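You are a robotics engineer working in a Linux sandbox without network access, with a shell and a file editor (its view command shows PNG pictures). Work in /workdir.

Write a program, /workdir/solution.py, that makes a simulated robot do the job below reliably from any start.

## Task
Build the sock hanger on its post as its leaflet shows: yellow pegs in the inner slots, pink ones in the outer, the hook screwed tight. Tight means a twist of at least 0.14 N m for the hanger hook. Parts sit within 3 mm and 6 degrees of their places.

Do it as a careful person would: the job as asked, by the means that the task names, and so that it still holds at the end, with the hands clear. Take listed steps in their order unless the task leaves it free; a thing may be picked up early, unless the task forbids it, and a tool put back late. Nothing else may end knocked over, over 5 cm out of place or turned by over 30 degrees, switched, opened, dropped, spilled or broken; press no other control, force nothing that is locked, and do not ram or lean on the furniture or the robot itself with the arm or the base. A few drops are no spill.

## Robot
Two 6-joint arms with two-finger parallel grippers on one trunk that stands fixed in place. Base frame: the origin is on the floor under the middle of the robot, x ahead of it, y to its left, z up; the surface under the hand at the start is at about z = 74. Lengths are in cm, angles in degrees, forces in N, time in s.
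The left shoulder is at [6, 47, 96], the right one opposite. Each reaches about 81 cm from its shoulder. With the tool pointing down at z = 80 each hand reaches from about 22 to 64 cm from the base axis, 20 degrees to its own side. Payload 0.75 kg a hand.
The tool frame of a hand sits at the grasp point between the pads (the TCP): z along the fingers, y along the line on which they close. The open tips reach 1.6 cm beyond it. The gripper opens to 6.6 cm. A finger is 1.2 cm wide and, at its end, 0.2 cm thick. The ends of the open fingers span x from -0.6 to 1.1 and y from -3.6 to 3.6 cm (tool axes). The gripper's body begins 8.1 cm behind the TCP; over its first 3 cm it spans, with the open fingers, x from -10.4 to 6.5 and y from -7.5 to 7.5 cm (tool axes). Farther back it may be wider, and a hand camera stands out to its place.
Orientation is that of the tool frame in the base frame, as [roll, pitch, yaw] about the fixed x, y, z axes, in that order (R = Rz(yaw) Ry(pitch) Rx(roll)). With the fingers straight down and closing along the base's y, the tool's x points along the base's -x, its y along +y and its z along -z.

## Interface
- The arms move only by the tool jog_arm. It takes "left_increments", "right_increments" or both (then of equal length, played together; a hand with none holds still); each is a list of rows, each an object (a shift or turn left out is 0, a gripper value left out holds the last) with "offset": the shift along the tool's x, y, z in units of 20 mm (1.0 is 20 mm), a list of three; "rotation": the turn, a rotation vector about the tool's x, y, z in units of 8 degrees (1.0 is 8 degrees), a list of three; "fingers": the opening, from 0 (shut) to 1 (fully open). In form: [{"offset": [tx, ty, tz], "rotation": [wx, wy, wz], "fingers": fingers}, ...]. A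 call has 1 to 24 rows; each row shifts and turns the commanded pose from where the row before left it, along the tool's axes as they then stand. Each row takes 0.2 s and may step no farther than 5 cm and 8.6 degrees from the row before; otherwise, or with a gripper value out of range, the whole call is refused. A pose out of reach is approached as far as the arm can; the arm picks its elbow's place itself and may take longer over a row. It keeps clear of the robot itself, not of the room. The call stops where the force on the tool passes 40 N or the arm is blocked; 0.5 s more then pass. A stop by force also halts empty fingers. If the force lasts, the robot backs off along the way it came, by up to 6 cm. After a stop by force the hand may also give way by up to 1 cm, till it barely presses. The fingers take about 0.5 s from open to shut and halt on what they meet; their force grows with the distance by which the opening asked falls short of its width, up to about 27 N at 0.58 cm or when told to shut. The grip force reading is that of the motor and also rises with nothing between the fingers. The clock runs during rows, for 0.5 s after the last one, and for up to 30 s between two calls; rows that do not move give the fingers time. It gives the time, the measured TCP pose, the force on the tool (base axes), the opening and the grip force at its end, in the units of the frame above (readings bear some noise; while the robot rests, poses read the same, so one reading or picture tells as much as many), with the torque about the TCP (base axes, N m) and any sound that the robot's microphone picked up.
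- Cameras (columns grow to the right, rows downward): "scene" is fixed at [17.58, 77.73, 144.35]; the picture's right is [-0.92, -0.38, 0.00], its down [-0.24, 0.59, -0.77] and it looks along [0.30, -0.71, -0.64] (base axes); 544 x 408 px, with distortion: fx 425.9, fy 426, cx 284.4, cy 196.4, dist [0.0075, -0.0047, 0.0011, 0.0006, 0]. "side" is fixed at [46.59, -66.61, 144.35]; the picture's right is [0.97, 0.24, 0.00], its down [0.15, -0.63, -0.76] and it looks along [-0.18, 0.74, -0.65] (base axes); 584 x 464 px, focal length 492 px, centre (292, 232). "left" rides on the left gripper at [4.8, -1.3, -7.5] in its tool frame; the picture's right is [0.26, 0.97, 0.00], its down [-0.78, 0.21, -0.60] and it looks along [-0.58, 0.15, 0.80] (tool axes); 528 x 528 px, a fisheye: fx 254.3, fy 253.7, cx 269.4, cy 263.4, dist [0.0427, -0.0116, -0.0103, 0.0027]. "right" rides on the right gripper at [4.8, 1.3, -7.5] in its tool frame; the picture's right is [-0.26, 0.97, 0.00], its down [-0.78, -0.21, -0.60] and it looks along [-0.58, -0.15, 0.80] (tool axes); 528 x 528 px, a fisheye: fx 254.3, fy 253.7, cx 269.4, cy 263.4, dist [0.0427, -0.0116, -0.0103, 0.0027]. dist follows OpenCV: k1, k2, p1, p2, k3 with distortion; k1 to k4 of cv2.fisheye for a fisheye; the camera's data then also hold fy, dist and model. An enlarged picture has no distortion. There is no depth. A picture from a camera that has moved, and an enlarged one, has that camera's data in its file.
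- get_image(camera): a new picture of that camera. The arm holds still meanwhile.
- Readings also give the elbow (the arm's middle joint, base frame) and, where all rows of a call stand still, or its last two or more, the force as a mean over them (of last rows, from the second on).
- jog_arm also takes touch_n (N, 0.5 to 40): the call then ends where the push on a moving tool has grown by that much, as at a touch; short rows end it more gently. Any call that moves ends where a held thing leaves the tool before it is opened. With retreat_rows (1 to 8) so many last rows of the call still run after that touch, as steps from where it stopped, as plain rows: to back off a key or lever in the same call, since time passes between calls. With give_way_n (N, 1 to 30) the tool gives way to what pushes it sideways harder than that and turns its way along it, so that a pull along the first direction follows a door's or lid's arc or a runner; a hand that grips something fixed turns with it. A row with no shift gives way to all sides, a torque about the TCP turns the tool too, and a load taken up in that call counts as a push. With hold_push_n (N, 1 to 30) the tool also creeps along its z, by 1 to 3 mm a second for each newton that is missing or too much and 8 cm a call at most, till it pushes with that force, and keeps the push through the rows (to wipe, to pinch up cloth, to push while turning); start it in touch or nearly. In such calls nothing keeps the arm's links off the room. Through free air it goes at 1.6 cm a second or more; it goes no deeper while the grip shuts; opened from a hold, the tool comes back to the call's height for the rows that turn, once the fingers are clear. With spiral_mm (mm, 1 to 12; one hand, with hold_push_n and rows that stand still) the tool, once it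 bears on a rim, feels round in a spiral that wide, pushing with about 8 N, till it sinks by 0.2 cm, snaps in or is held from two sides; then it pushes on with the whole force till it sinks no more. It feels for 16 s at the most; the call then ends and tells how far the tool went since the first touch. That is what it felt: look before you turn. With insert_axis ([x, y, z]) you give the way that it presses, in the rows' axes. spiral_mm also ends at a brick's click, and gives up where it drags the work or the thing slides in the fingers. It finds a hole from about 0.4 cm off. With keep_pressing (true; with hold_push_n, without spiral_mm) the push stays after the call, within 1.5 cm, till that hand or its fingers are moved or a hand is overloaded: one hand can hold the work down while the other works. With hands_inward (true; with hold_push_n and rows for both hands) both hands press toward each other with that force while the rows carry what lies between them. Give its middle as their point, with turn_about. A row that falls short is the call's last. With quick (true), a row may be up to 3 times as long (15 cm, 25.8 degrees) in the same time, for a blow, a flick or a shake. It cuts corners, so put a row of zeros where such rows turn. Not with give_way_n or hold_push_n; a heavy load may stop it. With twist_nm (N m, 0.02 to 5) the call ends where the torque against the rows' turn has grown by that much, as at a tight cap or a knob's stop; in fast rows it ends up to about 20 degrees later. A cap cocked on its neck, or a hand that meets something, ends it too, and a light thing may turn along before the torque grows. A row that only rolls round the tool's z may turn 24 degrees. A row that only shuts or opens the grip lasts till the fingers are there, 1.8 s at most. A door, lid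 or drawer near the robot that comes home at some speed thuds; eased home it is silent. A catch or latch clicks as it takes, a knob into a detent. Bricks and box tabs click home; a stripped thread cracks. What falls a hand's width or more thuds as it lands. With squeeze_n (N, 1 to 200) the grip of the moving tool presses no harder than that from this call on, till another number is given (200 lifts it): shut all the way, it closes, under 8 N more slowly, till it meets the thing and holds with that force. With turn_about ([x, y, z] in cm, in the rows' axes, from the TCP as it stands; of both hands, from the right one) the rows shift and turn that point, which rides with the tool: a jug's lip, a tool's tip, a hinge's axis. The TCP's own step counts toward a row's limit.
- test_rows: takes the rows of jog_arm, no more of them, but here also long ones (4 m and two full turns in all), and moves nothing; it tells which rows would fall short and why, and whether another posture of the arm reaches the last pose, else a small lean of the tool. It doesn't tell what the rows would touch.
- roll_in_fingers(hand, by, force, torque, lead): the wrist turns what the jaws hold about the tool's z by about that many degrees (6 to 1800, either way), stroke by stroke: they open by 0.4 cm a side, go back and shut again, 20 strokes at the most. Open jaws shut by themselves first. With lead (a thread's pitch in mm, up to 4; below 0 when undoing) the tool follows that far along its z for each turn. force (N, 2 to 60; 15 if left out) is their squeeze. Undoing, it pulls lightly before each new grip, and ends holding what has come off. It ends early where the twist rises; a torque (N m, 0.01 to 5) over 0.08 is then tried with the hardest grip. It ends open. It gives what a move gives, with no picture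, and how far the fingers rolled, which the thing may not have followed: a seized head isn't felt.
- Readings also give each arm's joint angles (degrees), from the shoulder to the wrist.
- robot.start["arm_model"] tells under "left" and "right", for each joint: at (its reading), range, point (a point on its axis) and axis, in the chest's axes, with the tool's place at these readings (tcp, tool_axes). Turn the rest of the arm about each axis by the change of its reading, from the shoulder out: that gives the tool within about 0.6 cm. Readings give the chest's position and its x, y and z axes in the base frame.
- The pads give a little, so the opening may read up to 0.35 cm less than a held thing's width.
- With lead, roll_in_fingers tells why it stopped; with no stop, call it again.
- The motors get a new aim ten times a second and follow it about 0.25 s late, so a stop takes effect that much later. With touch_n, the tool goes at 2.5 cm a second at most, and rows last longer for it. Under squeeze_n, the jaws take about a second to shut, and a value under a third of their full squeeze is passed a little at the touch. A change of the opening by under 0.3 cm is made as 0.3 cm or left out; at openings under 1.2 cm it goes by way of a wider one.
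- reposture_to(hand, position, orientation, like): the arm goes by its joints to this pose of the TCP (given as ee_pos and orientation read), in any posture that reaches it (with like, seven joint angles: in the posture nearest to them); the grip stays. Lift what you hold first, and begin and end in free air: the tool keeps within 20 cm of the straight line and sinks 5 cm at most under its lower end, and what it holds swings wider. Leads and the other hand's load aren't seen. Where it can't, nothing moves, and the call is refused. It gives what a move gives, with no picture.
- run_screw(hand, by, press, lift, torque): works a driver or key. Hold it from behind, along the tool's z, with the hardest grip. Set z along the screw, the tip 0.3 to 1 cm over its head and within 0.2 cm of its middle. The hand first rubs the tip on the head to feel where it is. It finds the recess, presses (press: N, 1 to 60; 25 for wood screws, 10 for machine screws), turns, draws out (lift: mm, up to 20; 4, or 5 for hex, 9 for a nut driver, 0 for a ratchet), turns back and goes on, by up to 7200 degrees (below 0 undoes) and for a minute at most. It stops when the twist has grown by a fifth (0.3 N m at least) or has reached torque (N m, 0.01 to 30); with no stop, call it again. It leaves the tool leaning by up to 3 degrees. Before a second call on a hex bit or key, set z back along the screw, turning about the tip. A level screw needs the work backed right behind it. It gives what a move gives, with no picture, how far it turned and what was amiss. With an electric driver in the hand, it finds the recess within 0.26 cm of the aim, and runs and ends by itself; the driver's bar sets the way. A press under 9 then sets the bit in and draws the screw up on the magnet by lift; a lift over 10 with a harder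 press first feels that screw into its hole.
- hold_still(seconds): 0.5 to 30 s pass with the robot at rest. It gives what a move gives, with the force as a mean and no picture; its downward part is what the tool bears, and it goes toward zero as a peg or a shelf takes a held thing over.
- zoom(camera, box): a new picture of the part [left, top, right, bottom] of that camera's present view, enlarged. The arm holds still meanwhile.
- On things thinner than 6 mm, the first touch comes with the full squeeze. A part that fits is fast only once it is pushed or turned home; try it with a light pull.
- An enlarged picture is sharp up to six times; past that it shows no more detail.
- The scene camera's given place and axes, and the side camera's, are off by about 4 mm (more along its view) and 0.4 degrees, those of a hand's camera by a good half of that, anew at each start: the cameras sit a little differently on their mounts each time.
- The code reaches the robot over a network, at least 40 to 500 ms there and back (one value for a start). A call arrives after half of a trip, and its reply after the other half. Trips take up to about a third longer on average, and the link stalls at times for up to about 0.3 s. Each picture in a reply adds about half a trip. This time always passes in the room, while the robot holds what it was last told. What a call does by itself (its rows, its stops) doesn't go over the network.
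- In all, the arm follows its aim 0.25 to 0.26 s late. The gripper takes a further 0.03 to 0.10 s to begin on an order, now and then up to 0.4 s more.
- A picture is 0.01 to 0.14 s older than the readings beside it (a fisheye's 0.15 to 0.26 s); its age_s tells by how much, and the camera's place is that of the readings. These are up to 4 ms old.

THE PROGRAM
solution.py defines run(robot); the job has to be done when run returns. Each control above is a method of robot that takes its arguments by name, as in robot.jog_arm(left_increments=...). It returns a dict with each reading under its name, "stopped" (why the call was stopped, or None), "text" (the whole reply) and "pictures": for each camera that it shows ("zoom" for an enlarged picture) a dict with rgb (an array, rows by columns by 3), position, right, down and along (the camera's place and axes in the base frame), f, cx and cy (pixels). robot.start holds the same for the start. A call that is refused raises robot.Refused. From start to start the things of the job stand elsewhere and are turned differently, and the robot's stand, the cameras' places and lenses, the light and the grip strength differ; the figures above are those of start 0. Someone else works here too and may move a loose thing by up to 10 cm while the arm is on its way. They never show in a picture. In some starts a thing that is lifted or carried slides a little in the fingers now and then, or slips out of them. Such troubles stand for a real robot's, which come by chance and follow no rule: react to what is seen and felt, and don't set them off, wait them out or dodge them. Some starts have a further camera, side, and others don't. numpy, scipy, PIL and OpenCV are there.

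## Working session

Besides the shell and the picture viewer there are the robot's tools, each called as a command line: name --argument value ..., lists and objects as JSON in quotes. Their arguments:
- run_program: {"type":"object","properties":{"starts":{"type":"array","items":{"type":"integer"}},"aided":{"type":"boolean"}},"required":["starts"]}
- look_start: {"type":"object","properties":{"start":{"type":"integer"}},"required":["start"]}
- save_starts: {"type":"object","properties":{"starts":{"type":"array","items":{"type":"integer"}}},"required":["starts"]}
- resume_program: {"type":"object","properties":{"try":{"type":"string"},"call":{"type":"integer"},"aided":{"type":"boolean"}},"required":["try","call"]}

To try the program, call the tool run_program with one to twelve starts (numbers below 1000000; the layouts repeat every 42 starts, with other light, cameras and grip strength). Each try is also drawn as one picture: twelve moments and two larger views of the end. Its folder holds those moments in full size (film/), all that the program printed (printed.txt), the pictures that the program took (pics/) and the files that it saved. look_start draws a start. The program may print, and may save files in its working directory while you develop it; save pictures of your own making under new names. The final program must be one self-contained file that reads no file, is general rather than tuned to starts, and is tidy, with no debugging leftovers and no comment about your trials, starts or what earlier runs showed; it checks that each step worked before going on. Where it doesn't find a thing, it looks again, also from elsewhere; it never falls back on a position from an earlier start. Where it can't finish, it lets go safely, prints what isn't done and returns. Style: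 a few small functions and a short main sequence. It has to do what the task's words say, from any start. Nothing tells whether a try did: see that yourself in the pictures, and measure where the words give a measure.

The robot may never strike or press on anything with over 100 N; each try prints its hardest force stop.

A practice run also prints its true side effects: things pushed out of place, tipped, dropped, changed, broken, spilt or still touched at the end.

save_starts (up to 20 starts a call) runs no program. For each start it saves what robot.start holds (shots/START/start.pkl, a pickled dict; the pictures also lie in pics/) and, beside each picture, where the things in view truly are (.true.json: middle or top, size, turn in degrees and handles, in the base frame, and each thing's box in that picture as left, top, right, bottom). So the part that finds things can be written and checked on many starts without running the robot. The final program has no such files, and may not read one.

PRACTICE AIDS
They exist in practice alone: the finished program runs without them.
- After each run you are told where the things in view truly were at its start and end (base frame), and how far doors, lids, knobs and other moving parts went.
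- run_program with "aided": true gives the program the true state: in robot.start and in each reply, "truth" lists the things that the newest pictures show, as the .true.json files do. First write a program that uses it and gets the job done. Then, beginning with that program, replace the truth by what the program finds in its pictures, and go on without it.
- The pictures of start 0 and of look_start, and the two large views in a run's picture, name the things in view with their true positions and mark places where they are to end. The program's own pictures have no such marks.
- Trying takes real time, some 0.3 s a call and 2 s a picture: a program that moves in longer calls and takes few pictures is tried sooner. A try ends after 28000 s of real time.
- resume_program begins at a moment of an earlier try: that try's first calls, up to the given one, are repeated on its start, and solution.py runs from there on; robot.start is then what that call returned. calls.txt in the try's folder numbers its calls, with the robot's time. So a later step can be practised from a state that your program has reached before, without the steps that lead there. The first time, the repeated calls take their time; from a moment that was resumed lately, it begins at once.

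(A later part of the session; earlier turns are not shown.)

View /workdir/a.png

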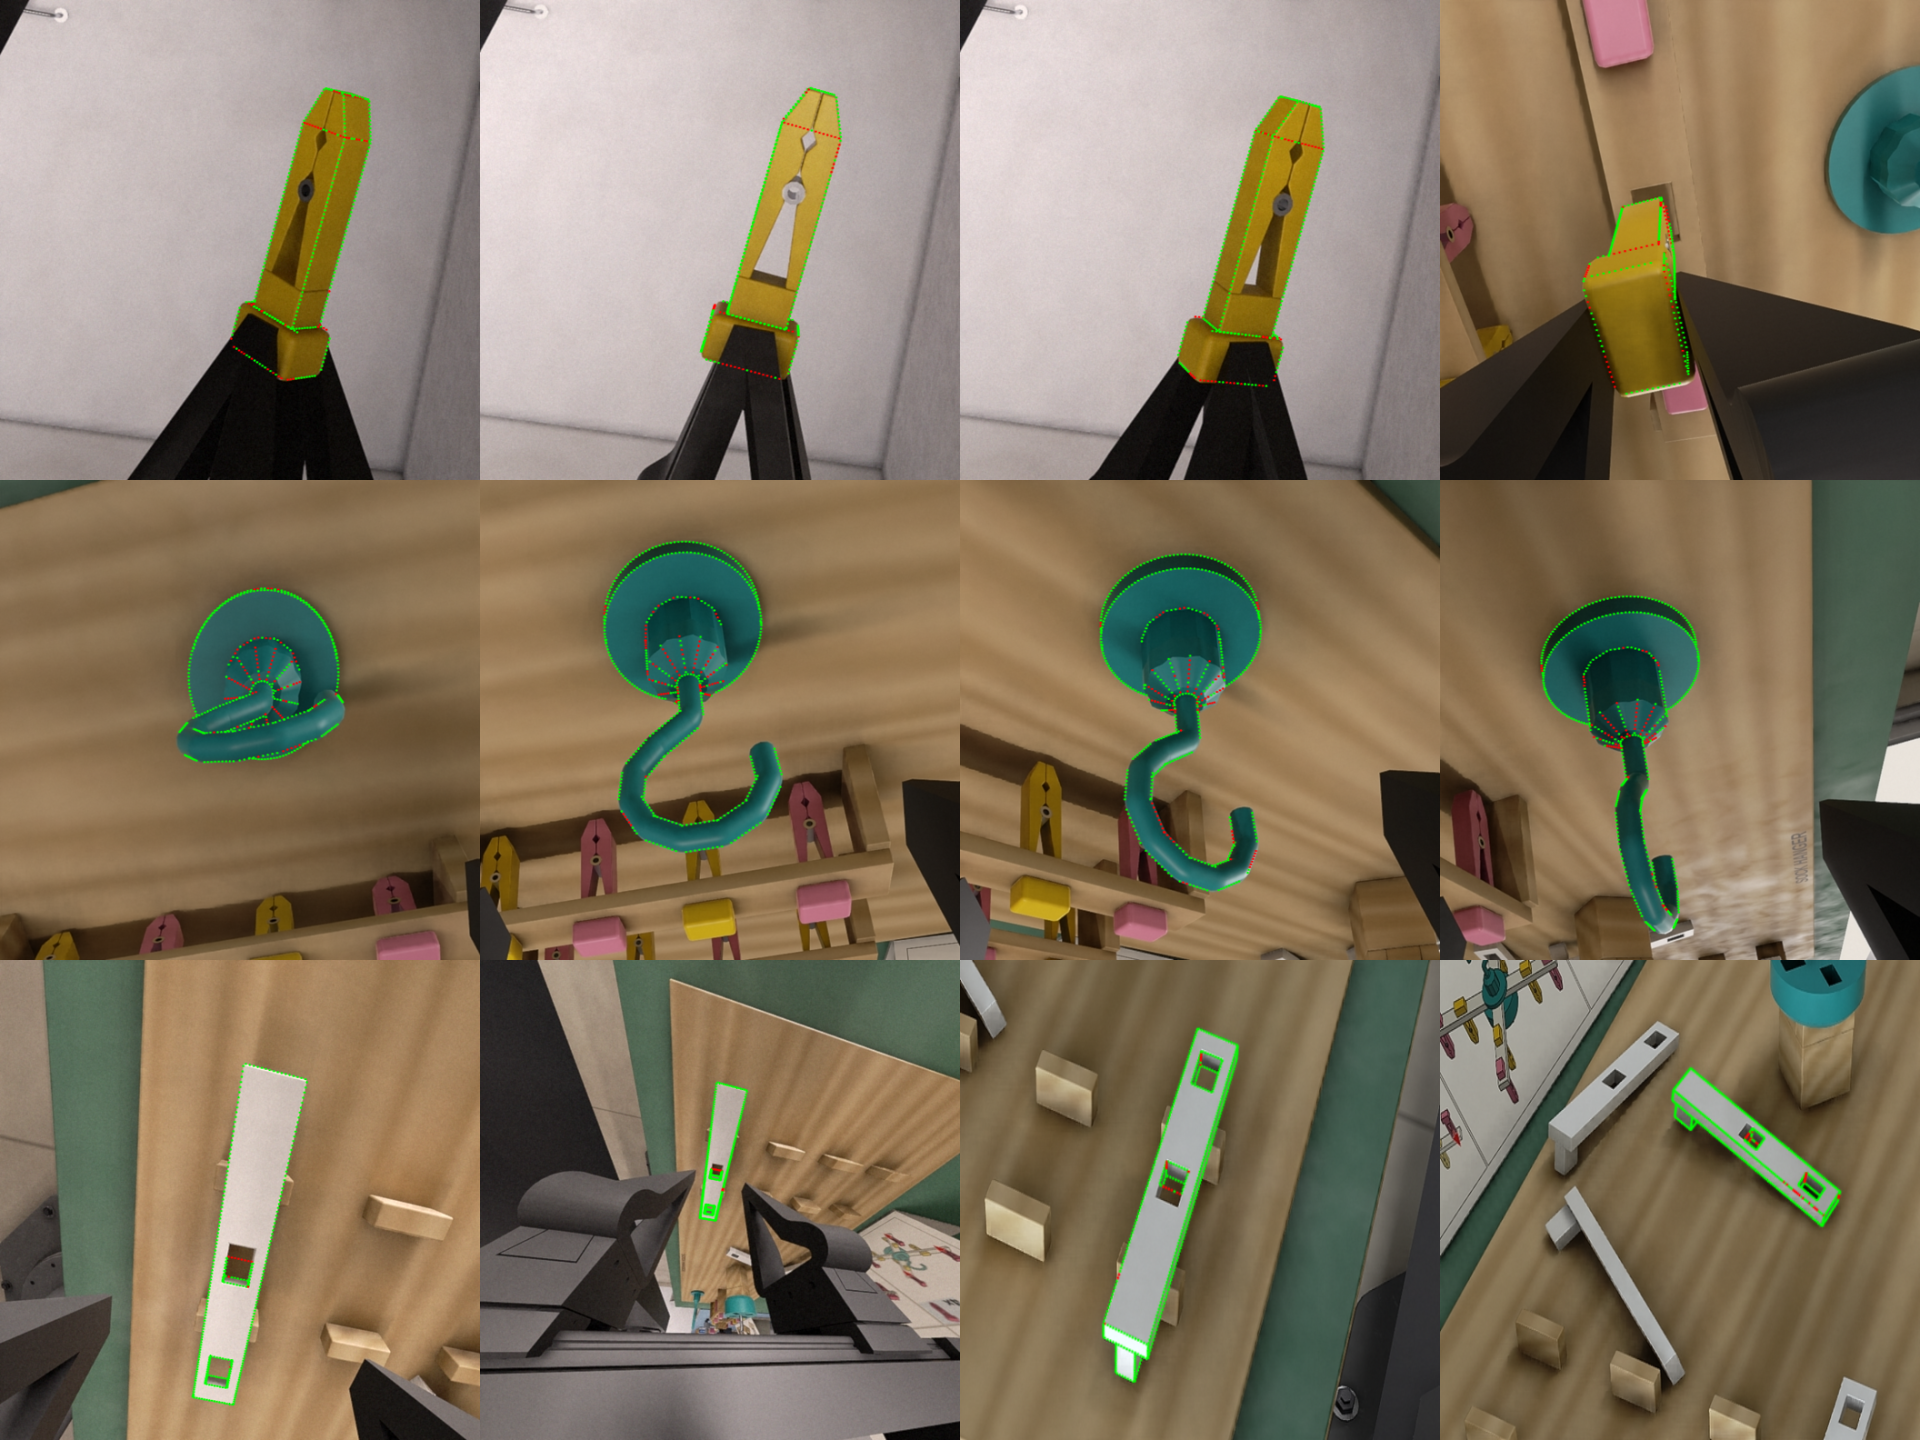

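```bash
cd /workdir && ls -la . src dev && cat src/10_geometry.py
```

```text
.:
total 5944
drwxr-xr-x  8 agent agent    4096 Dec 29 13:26 .
drwxr-xr-x 22 root  root     4096 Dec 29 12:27 ..
-rw-r--r--  1 agent agent 3365729 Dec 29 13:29 a.png
-rw-r--r--  1 agent agent 2670583 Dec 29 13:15 b.png
drwxr-xr-x  2 agent agent    4096 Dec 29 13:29 dev
-rw-r--r--  1 agent agent     629 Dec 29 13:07 mont.py
drwxr-xr-x  2 agent agent    4096 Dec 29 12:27 pics
drwxr-xr-x 10 agent agent    4096 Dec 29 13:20 runs
drwxr-xr-x 52 agent agent    4096 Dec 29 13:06 shots
-rw-r--r--  1 agent agent    3618 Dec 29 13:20 solution.py
drwxr-xr-x  2 agent agent    4096 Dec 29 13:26 src
drwxr-xr-x  3 agent agent    4096 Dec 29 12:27 start0
-rw-r--r--  1 agent agent     769 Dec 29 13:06 summ.py

dev:
total 792
drwxr-xr-x 2 agent agent   4096 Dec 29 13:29 .
drwxr-xr-x 8 agent agent   4096 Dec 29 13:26 ..
-rw-r--r-- 1 agent agent   2850 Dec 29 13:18 base0.py
-rw-r--r-- 1 agent agent 746208 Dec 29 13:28 hubobs.pkl
-rw-r--r-- 1 agent agent   2577 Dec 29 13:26 shapes0.py
-rw-r--r-- 1 agent agent   2641 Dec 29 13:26 t1.py
-rw-r--r-- 1 agent agent   1148 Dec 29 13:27 t2.py
-rw-r--r-- 1 agent agent    773 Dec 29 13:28 t3.py
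-rw-r--r-- 1 agent agent   2179 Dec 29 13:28 t4.py
-rw-r--r-- 1 agent agent    463 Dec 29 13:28 t5.py
-rw-r--r-- 1 agent agent   2323 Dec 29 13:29 t6.py
-rw-r--r-- 1 agent agent   1001 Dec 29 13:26 viz.py
-rw-r--r-- 1 agent agent   2041 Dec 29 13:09 x1.py
-rw-r--r-- 1 agent agent   2008 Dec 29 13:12 x2.py
-rw-r--r-- 1 agent agent   1515 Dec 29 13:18 x3.py
-rw-r--r-- 1 agent agent    768 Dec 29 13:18 x4.py

src:
total 28
drwxr-xr-x 2 agent agent 4096 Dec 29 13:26 .
drwxr-xr-x 8 agent agent 4096 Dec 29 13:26 ..
-rw-r--r-- 1 agent agent 4328 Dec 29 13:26 10_geometry.py
-rw-r--r-- 1 agent agent 9403 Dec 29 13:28 30_vision.py
import itertools

import cv2
import numpy as np
from scipy.spatial import ConvexHull
from scipy.spatial.transform import Rotation

# ---------------------------------------------------------------- geometry (cm, degrees, 4 x 4 poses)

X, Y, Z = np.eye(3)
inv = np.linalg.inv
norm = np.linalg.norm


def unit(v):
    return v / np.maximum(norm(v, axis=-1, keepdims=True), 1e-9)


def shift(v):
    pose = np.eye(4)
    pose[:3, 3] = v
    return pose


def turn(rotvec):
    pose = np.eye(4)
    pose[:3, :3] = Rotation.from_rotvec(rotvec, degrees=True).as_matrix()
    return pose


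def frame(origin, y, z):
    """The pose at origin with this z axis and, as nearly as can be, this y axis."""
    z = unit(np.asarray(z, float))
    x = unit(np.cross(y, z))
    pose = shift(origin)
    pose[:3, :3] = np.column_stack([x, np.cross(z, x), z])
    return pose


def apply(pose, points):
    return points @ pose[:3, :3].T + pose[:3, 3]


def rotvec(pose):
    return Rotation.from_matrix(pose[:3, :3]).as_rotvec(degrees=True)


def angle(a, b):
    return np.degrees(np.arccos(np.clip(unit(a) @ unit(b), -1, 1)))


def gap(a, b):
    """Distance and angle between two poses."""
    return norm(a[:3, 3] - b[:3, 3]), norm(rotvec(inv(a) @ b))


def blend(a, b, share):
    pose = a @ turn(share * rotvec(inv(a) @ b))
    pose[:3, 3] = a[:3, 3] + share * (b[:3, 3] - a[:3, 3])
    return pose


def box(xs, ys, zs):
    return np.array(list(itertools.product(xs, ys, zs)), float)


def ring(radius, z, count=36):
    a = np.arange(count) * 2 * np.pi / count
    return np.column_stack([radius * np.cos(a), radius * np.sin(a), np.full(count, z)])


def rect(xs, ys, z):
    return box(xs, ys, [z])[[0, 1, 3, 2]]


def loop(points, radius=0.0):
    return [(a, b, radius) for a, b in zip(points, np.roll(points, -1, 0))]


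def prism(low, high, radius=0.0):
    return loop(low, radius) + loop(high, radius) + [(a, b, radius) for a, b in zip(low, high)]


class Solids:
    """Convex bodies, each given by its corners."""

    def __init__(self, bodies):
        self.corners = [np.asarray(b, float) for b in bodies]
        planes = [np.unique(ConvexHull(b).equations.round(5), axis=0) for b in self.corners]
        self.first = np.cumsum([0] + [len(p) for p in planes[:-1]])
        self.planes = np.vstack(planes).astype(np.float32)

    def heights(self, points):
        return points.astype(np.float32) @ self.planes[:, :3].T + self.planes[:, 3]

    def distance(self, points):
        """How far each point lies outside (negative: inside)."""
        return np.maximum.reduceat(self.heights(points), self.first, axis=-1).min(-1)

    def cut(self, points, eye, grow=0.0):
        """Whether a body lies on the line from each point to the eye."""
        near, far = self.heights(points) - grow, self.heights(eye) - grow
        with np.errstate(divide='ignore', invalid='ignore'):
            t = near / (near - far)
        enter = np.where(near > 0, np.where(far > 0, 2, t), 0)
        leave = np.where((near <= 0) & (far > 0), t, 1)
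        return (np.maximum.reduceat(enter, self.first, axis=1)
                < np.minimum.reduceat(leave, self.first, axis=1)).any(1)


class Shape(Solids):
    """A part: its bodies, its colour, and points on its edges (round ones have a radius)."""

    def __init__(self, colour, bodies, edges, spacing=0.14):
        super().__init__(bodies)
        self.colour = colour
        samples = []
        for a, b, radius in edges:
            count = max(1, round(norm(b - a) / spacing))
            for share in (np.arange(count) + 0.5) / count:
                for r in {radius, -radius}:
                    samples.append([*(a + share * (b - a)), *unit(b - a), r])
        samples = np.array(samples)
        self.points, self.tangents, self.radii = samples[:, :3], samples[:, 3:6], samples[:, 6:]
        self.extent = np.vstack(self.corners)
        self.middle = (self.extent.min(0) + self.extent.max(0)) / 2
        self.size = norm(self.extent - self.middle, axis=1).max()

    def outline(self, eye):
        """The edge points that an eye (in the part's frame) sees, with their tangents."""
        points = self.points + self.radii * unit(np.cross(self.tangents, eye - self.points))
        seen = ~self.cut(points, eye, -0.012)
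        return points[seen], self.tangents[seen]
```

```bash
cd /workdir && cat src/30_vision.py && cat dev/shapes0.py && cat dev/base0.py && cat dev/viz.py
```

```text
# ---------------------------------------------------------------- pictures and fitting parts to them


def soft(value, low, high):
    return np.clip((value - low) / (high - low), 0, 1)


class View:
    """One picture with its camera. pose is the camera's place in the base frame, as read."""

    def __init__(self, picture):
        self.pose = shift(picture['position'])
        self.pose[:3, :3] = Rotation.from_matrix(
            np.column_stack([picture[k] for k in ('right', 'down', 'along')])).as_matrix()
        self.focal = np.array([picture['f'], picture.get('fy', picture['f'])])
        self.centre = np.array([picture['cx'], picture['cy']]) - 0.5
        self.fisheye = picture['dist'] if picture.get('model') == 'fisheye' else None
        self.rgb = picture['rgb']
        self.image = cv2.GaussianBlur(self.rgb.astype(np.float32), (0, 0), 0.8) + 12
        self.masks = {}
        self.screens = []

    def bend(self, theta):
        return theta * np.polyval([*self.fisheye[::-1], 1], theta ** 2)

    def project(self, points):
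        """Pixels of points given in the camera's frame."""
        flat = points[..., :2]
        if self.fisheye is None:
            return flat / np.maximum(points[..., 2:], 0.1) * self.focal + self.centre
        theta = np.arctan2(norm(flat, axis=-1, keepdims=True), points[..., 2:])
        return unit(flat) * self.bend(np.minimum(theta, 1.4)) * self.focal + self.centre

    def rays(self, pixels):
        flat = (pixels - self.centre) / self.focal
        if self.fisheye is None:
            return unit(np.concatenate([flat, np.ones_like(flat[..., :1])], -1))
        table = np.linspace(0, 1.4, 200)
        theta = np.interp(norm(flat, axis=-1, keepdims=True), self.bend(table), table)
        return np.concatenate([unit(flat) * np.sin(theta), np.cos(theta)], -1)

    def inside(self, pixels, margin=2):
        return ((pixels > margin) & (pixels < np.array(self.rgb.shape[1::-1]) - 1 - margin)).all(-1)

    def mask(self, colour):
        """How well each pixel matches a part's colour, from 0 to 1."""
        if colour not in self.masks:
            r, g, b = np.moveaxis(np.log(self.image), 2, 0)
            self.masks[colour] = {
                'teal': lambda: soft(np.minimum(g, b + 0.05) - r, 0.2, 0.42),
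                'yellow': lambda: soft(g - b, 0.62, 0.95) * soft(r - g, 0.65, 0.45),
                'pink': lambda: soft(r - g, 0.22, 0.36) * soft(b - g, -0.12, 0.02),
                'white': lambda: soft(r - b, 0.42, 0.24) * soft(g - r, 0.12, 0.04) * soft(r - g, 0.3, 0.2)
                * soft(g, 4.1, 4.5),
            }[colour]().astype(np.float32)
        return self.masks[colour]


def sample(image, pixels):
    return cv2.remap(image, pixels.astype(np.float32), None, cv2.INTER_LINEAR, borderMode=cv2.BORDER_REPLICATE)


def nudge(pose, pivot, step):
    """Shift a pose by step[:3] and turn it by step[3:] about a point, all in its own frame."""
    return pose @ shift(pivot + step[:3]) @ turn(step[3:]) @ shift(-pivot)


class EdgeScan:
    """Edge strength across a part's outline, for a part at a pose in the camera's frame."""

    def __init__(self, view, shape, pose, span, most=420):
        eye = inv(pose)[:3, 3]
        points, tangents = shape.outline(eye)
        total = len(points)
        keep = view.inside(view.project(apply(pose, points))) & (norm(np.cross(tangents, unit(eye - points)), axis=1) > 0.2)
        for solids, place, grow in view.screens:
            keep &= ~solids.cut(apply(inv(place) @ pose, points), inv(place)[:3, 3], grow)
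        self.share = keep.sum() / max(total, 1)
        keep = np.flatnonzero(keep)[::max(1, int(np.ceil(keep.sum() / most)))]
        self.view, self.points, tangents = view, points[keep], tangents[keep]
        if len(keep) < 12:
            self.share = 0
            return
        self.pixels = view.project(apply(pose, self.points))
        along = unit(view.project(apply(pose, self.points + 0.01 * tangents)) - self.pixels)
        self.across = along[:, ::-1] * [-1, 1]
        self.steps = np.arange(-span - 1, span + 2)
        line = self.pixels[:, None] + self.steps[:, None] * self.across[:, None]
        tone = sum(sample(view.image, line + k * along[:, None]) for k in (-1.5, 0, 1.5)) / 3
        slope = norm(np.gradient(tone, axis=1), axis=2)
        strength = slope ** 2 / (slope ** 2 + (0.03 * tone.mean(2)) ** 2)
        strength *= (slope / (cv2.dilate(slope, np.ones((1, 5))) + 1e-6)) ** 4
        self.solid = []
        for side in (-1, 1):
            beyond = apply(inv(pose), 200 * view.rays(self.pixels + 2 * side * self.across))
            solid = shape.cut(beyond, eye)
            match = sample(view.mask(shape.colour), line + 2.5 * side * self.across[:, None])
            strength *= np.where(solid[:, None], 0.35 + 0.65 * match, 1 - 0.6 * match)
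            self.solid.append(solid)
        self.strength = strength * view.inside(line, 1)

    def offsets(self, pose):
        return ((self.view.project(apply(pose, self.points)) - self.pixels) * self.across).sum(1)

    def pull(self, pose, width):
        """For each point: how far off the likeliest edge lies, and how sure that is."""
        apart = self.steps - self.offsets(pose)[:, None]
        weight = self.strength * np.exp(-0.5 * (apart / width) ** 2)
        total = weight.sum(1)
        return (weight * apart).sum(1) / (total + 1e-9), total / (total + 0.25)


class Fit:
    """A part's pose in the camera's frame, the share of its outline in view and how much of that matches."""

    def __init__(self, pose, share=0.0, match=0.0, info=None):
        self.pose, self.share, self.match, self.info = pose, share, match, info


def fit(view, shape, pose, slack=(0.5, 4.0), span=12, prior=None):
    """Draw a part's outline onto the edges in a picture. slack: how far (cm, degrees) the guess may be off."""
    guess = pose if prior is None else prior
    stiffness = np.diag(1 / np.concatenate([np.broadcast_to(s, 3) for s in slack]) ** 2.0)
    probes = [nudge(np.eye(4), shape.middle, 0.01 * e) for e in np.eye(6)]
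    widths = [w for w in (24, 16, 11, 8, 5.5, 4, 2.8, 2, 1.4, 1.2) if w <= span / 2]
    for k, width in enumerate(widths):
        if k % 2 == 0:
            scan = EdgeScan(view, shape, pose, int(2.5 * width + 2))
            if not scan.share:
                return Fit(pose)
            slopes = np.column_stack([scan.offsets(pose @ probe) / 0.01 for probe in probes])
        for _ in range(4):
            miss, sure = scan.pull(pose, width)
            weighted = slopes.T * sure / (width + 1) ** 2 / 2
            away = inv(pose) @ guess
            back = np.concatenate([apply(away, shape.middle) - shape.middle, rotvec(away)])
            info = weighted @ slopes
            pose = nudge(pose, shape.middle, 1.3 * np.linalg.solve(info + stiffness, weighted @ miss + stiffness @ back))
    miss, sure = scan.pull(pose, 1.0)
    return Fit(pose, scan.share, float(np.mean(sure * (abs(miss) < 0.7))), info)


def match_outlines(view, shape, poses, reach):
    """Slide the silhouette of each pose (all about one point) by up to reach over the part's colour.

    Gives (score, pose) pairs, the best first."""
    middle = apply(poses[0], shape.middle)
    facing = frame(0 * Z, Y, middle)
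    cell = shape.size / 32
    focal, half, slide = norm(middle) / cell, 42, int(reach / cell) + 1
    axis = np.arange(-half - slide, half + slide + 1) / focal
    rays = apply(facing, np.dstack([*np.meshgrid(axis, axis), np.ones((len(axis),) * 2)]))
    pixels = view.project(rays)
    known = view.inside(pixels, 0) & (rays[..., 2] > 0.1)
    for solids, place, grow in view.screens:
        known &= sample(silhouette(view, solids, place), pixels) == 0
    patch = np.where(known, 2 * sample(view.mask(shape.colour), pixels) - 1, -0.1).astype(np.float32)
    away = norm(np.dstack(np.mgrid[-slide:slide + 1, -slide:slide + 1]), axis=2) / slide
    found = []
    for pose in poses:
        stencil = np.zeros((2 * half + 1,) * 2, np.uint8)
        local = inv(facing) @ pose
        for body in shape.corners:
            p = apply(local, body)
            corners = ((p[:, :2] / np.maximum(p[:, 2:], 0.1) * focal + half) * 8).astype(np.int32)
            cv2.fillConvexPoly(stencil, cv2.convexHull(corners), 1, shift=3)
        halo = cv2.dilate(stencil, np.ones((5, 5), np.uint8)) - stencil
        scores = cv2.matchTemplate(patch, (stencil - 0.5 * halo).astype(np.float32), cv2.TM_CCORR)
        scores -= 0.5 * halo.sum() + 0.05 * stencil.sum() * away ** 2
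        row, col = np.unravel_index(scores.argmax(), scores.shape)
        moved = unit(apply(facing, np.array([col - slide, row - slide, focal]))) * norm(middle)
        found.append((scores[row, col] * cell ** 2, shift(moved - middle) @ pose))
    return sorted(found, key=lambda f: -f[0])


def silhouette(view, solids, pose):
    """The pixels that bodies at this pose in the camera's frame cover."""
    covered = np.zeros(view.rgb.shape[:2], np.uint8)
    for body in solids.corners:
        points = apply(pose, body)
        points = (points[:, None] + np.linspace(0, 1, 9)[:, None, None, None] * (points - points[:, None])).reshape(-1, 3)
        points = points[points[:, 2] > 0.5]
        if len(points):
            cv2.fillConvexPoly(covered, cv2.convexHull(np.clip(view.project(points), -3e4, 3e4).astype(np.int32)), 1)
    return covered
def rounded(xs,ys,zs,r):
    inner=box((xs[0]+r,xs[1]-r),(ys[0]+r,ys[1]-r),(zs[0]+r,zs[1]-r))
    d=unit(np.array([v for v in itertools.product((-1,0,1),repeat=3) if any(v)],float))
    body=(inner[:,None]+r*d).reshape(-1,3)
    return body,prism(rect((xs[0]+r,xs[1]-r),(ys[0]+r,ys[1]-r),zs[0]+r),rect((xs[0]+r,xs[1]-r),(ys[0]+r,ys[1]-r),zs[1]-r),r)
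HUBP=dict(R=3.6,s0=1.4,s1=3.1,sw=0.53,st=2.6,sr=0.4,h=2.7)
def hub_shape(R,s0,s1,sw,st,sr,h,spacing=0.14):
    edges=loop(ring(R,0,72))+loop(ring(R,-h,72))+[(-h*Z,0*Z,R),(1.0*Z,(st-0.15)*Z,sr)]+loop(ring(sr-0.1,st,16))
    for k in range(4): edges+=loop(apply(turn(90*k*Z),rect((s0,s1),(-sw,sw),0)))
    return Shape('teal',[np.vstack([ring(R,0,24),ring(R,-h,24)]),np.vstack([ring(sr,0,12),ring(sr,st-0.1,12)])],edges,spacing)
ARMP=dict(x0=1.3,x1=15.0,w=1.1,h=1.0,t0=1.45,t1=3.05,tw=0.5,td=2.0,a0=7.7,a1=9.3,b0=12.7,b1=14.3,sw=0.55)
def arm_shape(x0,x1,w,h,t0,t1,tw,td,a0,a1,b0,b1,sw,spacing=0.14):
    bodies=[box((x0,x1),(sw,w),(0,h)),box((x0,x1),(-w,-sw),(0,h)),box((t0,t1),(-tw,tw),(-td,h))]+[box(xs,(-w,w),(0,h)) for xs in((x0,a0),(a1,b0),(b1,x1))]
    edges=[]
    for xs,ys,zs in(((x0,x1),(-w,w),(0,h)),((t0,t1),(-tw,tw),(-td,0)),((a0,a1),(-sw,sw),(0,h)),((b0,b1),(-sw,sw),(0,h))):
        edges+=prism(rect(xs,ys,zs[0]),rect(xs,ys,zs[1]))
    return Shape('white',bodies,edges,spacing)
PEGP=dict(hx=1.1,hy=0.7,hz=1.2,r=0.2,bx=0.75,by=0.5,L=5.8,tx=0.35,tz=1.0)
def peg_shape(hx,hy,hz,r,bx,by,L,tx,tz,spacing=0.1,colour='yellow'):
    head,edges=rounded((-hx,hx),(-hy,hy),(0,hz),r)
    top,knee,tip=rect((-bx,bx),(-by,by),0),rect((-bx,bx),(-by,by),tz-L),rect((-tx,tx),(-by,by),-L)
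    edges+=prism(top,knee)+prism(knee,tip)[4:]
    return Shape(colour,[head,np.vstack([top,knee,tip])],edges,spacing)
HOOKP=dict(R=2.8,dh=0.5,nr=1.3,nh=2.6,cr=0.65,ch=3.4,wr=0.35,ph=0,z0=5.0,rc=7.7,rr=2.15,a0=-130,a1=-30)
def hook_shape(R,dh,nr,nh,cr,ch,wr,ph,z0,rc,rr,a0,a1,spacing=0.14,n=9):
    a=np.radians(np.linspace(a0+360,a1,n))
    wire=np.vstack([[0,0,ch],[0,0,z0],np.column_stack([rr*np.cos(a),0*a,rc+rr*np.sin(a)])])
    nut=[apply(turn(ph*Z),ring(r,z,12)) for r,z in((nr,dh),(nr,nh),(cr,ch))]
    bodies=[np.vstack([ring(R,0,24),ring(R,dh,24)]),np.vstack(nut)]
    edges=loop(ring(R,0,48))+loop(ring(R,dh,48))+[(0*Z,dh*Z,R)]+loop(nut[0])+loop(nut[2])+[(dh*Z,nh*Z,nr*0.985)]+[(p,q,0) for p,q in zip(nut[1][::1],nut[2][::1])]
    for p,q in zip(wire,wire[1:]):
        f=frame(p,Y,q-p); bodies.append(apply(f,np.vstack([ring(wr,0,8),ring(wr,norm(q-p),8)]))); edges.append((p,q,wr))
    return Shape('teal',bodies,edges,spacing)
import numpy as np, cv2, time, os, pickle
from scipy.spatial.transform import Rotation as Rot
np.set_printoptions(precision=2,suppress=True,linewidth=200)
def pose(r,h):
    T=np.eye(4); T[:3,:3]=Rot.from_euler('xyz',r[h+'_orientation'],degrees=True).as_matrix(); T[:3,3]=r[h+'_ee_pos']; return T
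def rows(A,B,step=3.0,turn=8.0):
    rv=Rot.from_matrix(A[:3,:3].T@B[:3,:3]).as_rotvec(degrees=True); d=B[:3,3]-A[:3,3]
    n=max(1,int(np.ceil(max(np.linalg.norm(d)/step,np.linalg.norm(rv)/turn))))
    out=[]
    for i in range(n):
        R=A[:3,:3]@Rot.from_rotvec(rv*i/n,degrees=True).as_matrix()
        out.append({'offset':(R.T@d/n/2).tolist(),'rotation':(rv/n/8).tolist()})
    return out
def down(p,yaw=0,pitch=0,roll=0):
    T=np.eye(4);T[:3,:3]=Rot.from_euler('z',yaw,degrees=True).as_matrix()@np.diag([-1.,1,-1])@Rot.from_euler('YX',[pitch,roll],degrees=True).as_matrix();T[:3,3]=p;return T
def tr(x=0,y=0,z=0):
    T=np.eye(4);T[:3,3]=x,y,z;return T
class Bot:
    def __init__(s,robot):
        s.robot=robot; s.r=robot.start; s.cmd={h:pose(s.r,h) for h in('left','right')}; s.log=[]
    def rep(s,h,tag=''):
        r=s.r; M=pose(r,h); B=s.cmd[h]
        print(h[0],tag,'%.1f'%r['t'],'cmd',B[:3,3],'err',M[:3,3]-B[:3,3],Rot.from_matrix(M[:3,:3]@B[:3,:3].T).as_rotvec(degrees=True),r[h+'_ft_force'],r[h+'_grip_width'],r[h+'_joint angles'],r['stopped'] or '')
    def go(s,h,B,step=3.0,**k):
        rs=rows(s.cmd[h],B,step)
        for i in range(0,len(rs),24):
            s.r=s.robot.jog_arm(**{h+'_increments':rs[i:i+24]},**k)
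            if s.r['stopped']: break
        s.cmd[h]=B.copy(); s.rep(h)
        if s.r['stopped']: s.cmd[h]=pose(s.r,h); print(s.r['text'][:400])
        return s.r
    def grip(s,h,w,**k):
        s.r=s.robot.jog_arm(**{h+'_increments':[{'fingers':w/6.6}]},**k); s.rep(h,'grip'); print('   force',s.r[h+'_grip_force'])
    def pic(s,h,box=None,tag=''):
        r=s.robot.zoom(camera=h,box=box) if box else s.robot.get_image(camera=h)
        p=list(r['pictures'].values())[0]
        s.log.append(dict(tag=tag,hand=h,pic=p,r={k:v for k,v in s.r.items() if k!='pictures'},cmd={k:v.copy() for k,v in s.cmd.items()},truth=r.get('truth'),keys=list(r)))
        return p
    def zoom_at(s,h,P,size,tag=''):
        T=pose(s.r,h); sg=1 if h=='left' else -1
        C=np.array([[0.26*sg,0.97,0],[-0.78,0.21*sg,-0.6],[-0.58,0.15*sg,0.8]])
        q=C@(T[:3,:3].T@(np.array(P)-T[:3,3])-[4.8,-1.3*sg,-7.5]); th=np.arctan2(np.hypot(q[0],q[1]),q[2])
        u=np.array([269,263])+254*th*q[:2]/np.hypot(q[0],q[1]); w=254*size/2/np.linalg.norm(q)
        u=np.clip(u,w,528-w)
        return s.pic(h,[int(u[0]-w),int(u[1]-w),int(u[0]+w),int(u[1]+w)],tag)
    def save(s): pickle.dump(s.log,open('log.pkl','wb'))
def reach(h,T):
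    s=np.array([6,47 if h=='left' else -47,96.]); return np.linalg.norm(T[:3,3]-20*T[:3,2]-s)
def draw(view,items,scale=1.0):
    im=cv2.resize(np.ascontiguousarray(view.rgb[:,:,::-1]),None,fx=scale,fy=scale,interpolation=cv2.INTER_CUBIC)
    for shape,pose,*col in items:
        sc=EdgeScan(view,shape,pose,4,most=3000)
        if not sc.share: continue
        miss,sure=sc.pull(pose,1.0)
        for p,m,s in zip(sc.pixels,miss,sure):
            c=col[0] if col else ((0,255,0) if s>0.4 and abs(m)<0.7 else (0,0,255))
            cv2.circle(im,tuple(((p+0.5)*scale*16-8).astype(int)),10,c,-1,cv2.LINE_AA,4)
    return im
def sheet(ims,cols,name='a.png',size=None):
    if size: ims=[cv2.resize(i,(size,size),interpolation=cv2.INTER_AREA) for i in ims]
    ims=list(ims)
    while len(ims)%cols: ims.append(ims[0]*0)
    cv2.imwrite(name,np.vstack([np.hstack(ims[i:i+cols]) for i in range(0,len(ims),cols)]))
def label(im,t,y=14):
    cv2.putText(im,t,(3,y),0,0.5,(0,0,0),3);cv2.putText(im,t,(3,y),0,0.5,(0,255,255),1); return im
np.set_printoptions(precision=2,suppress=True,linewidth=200)
```

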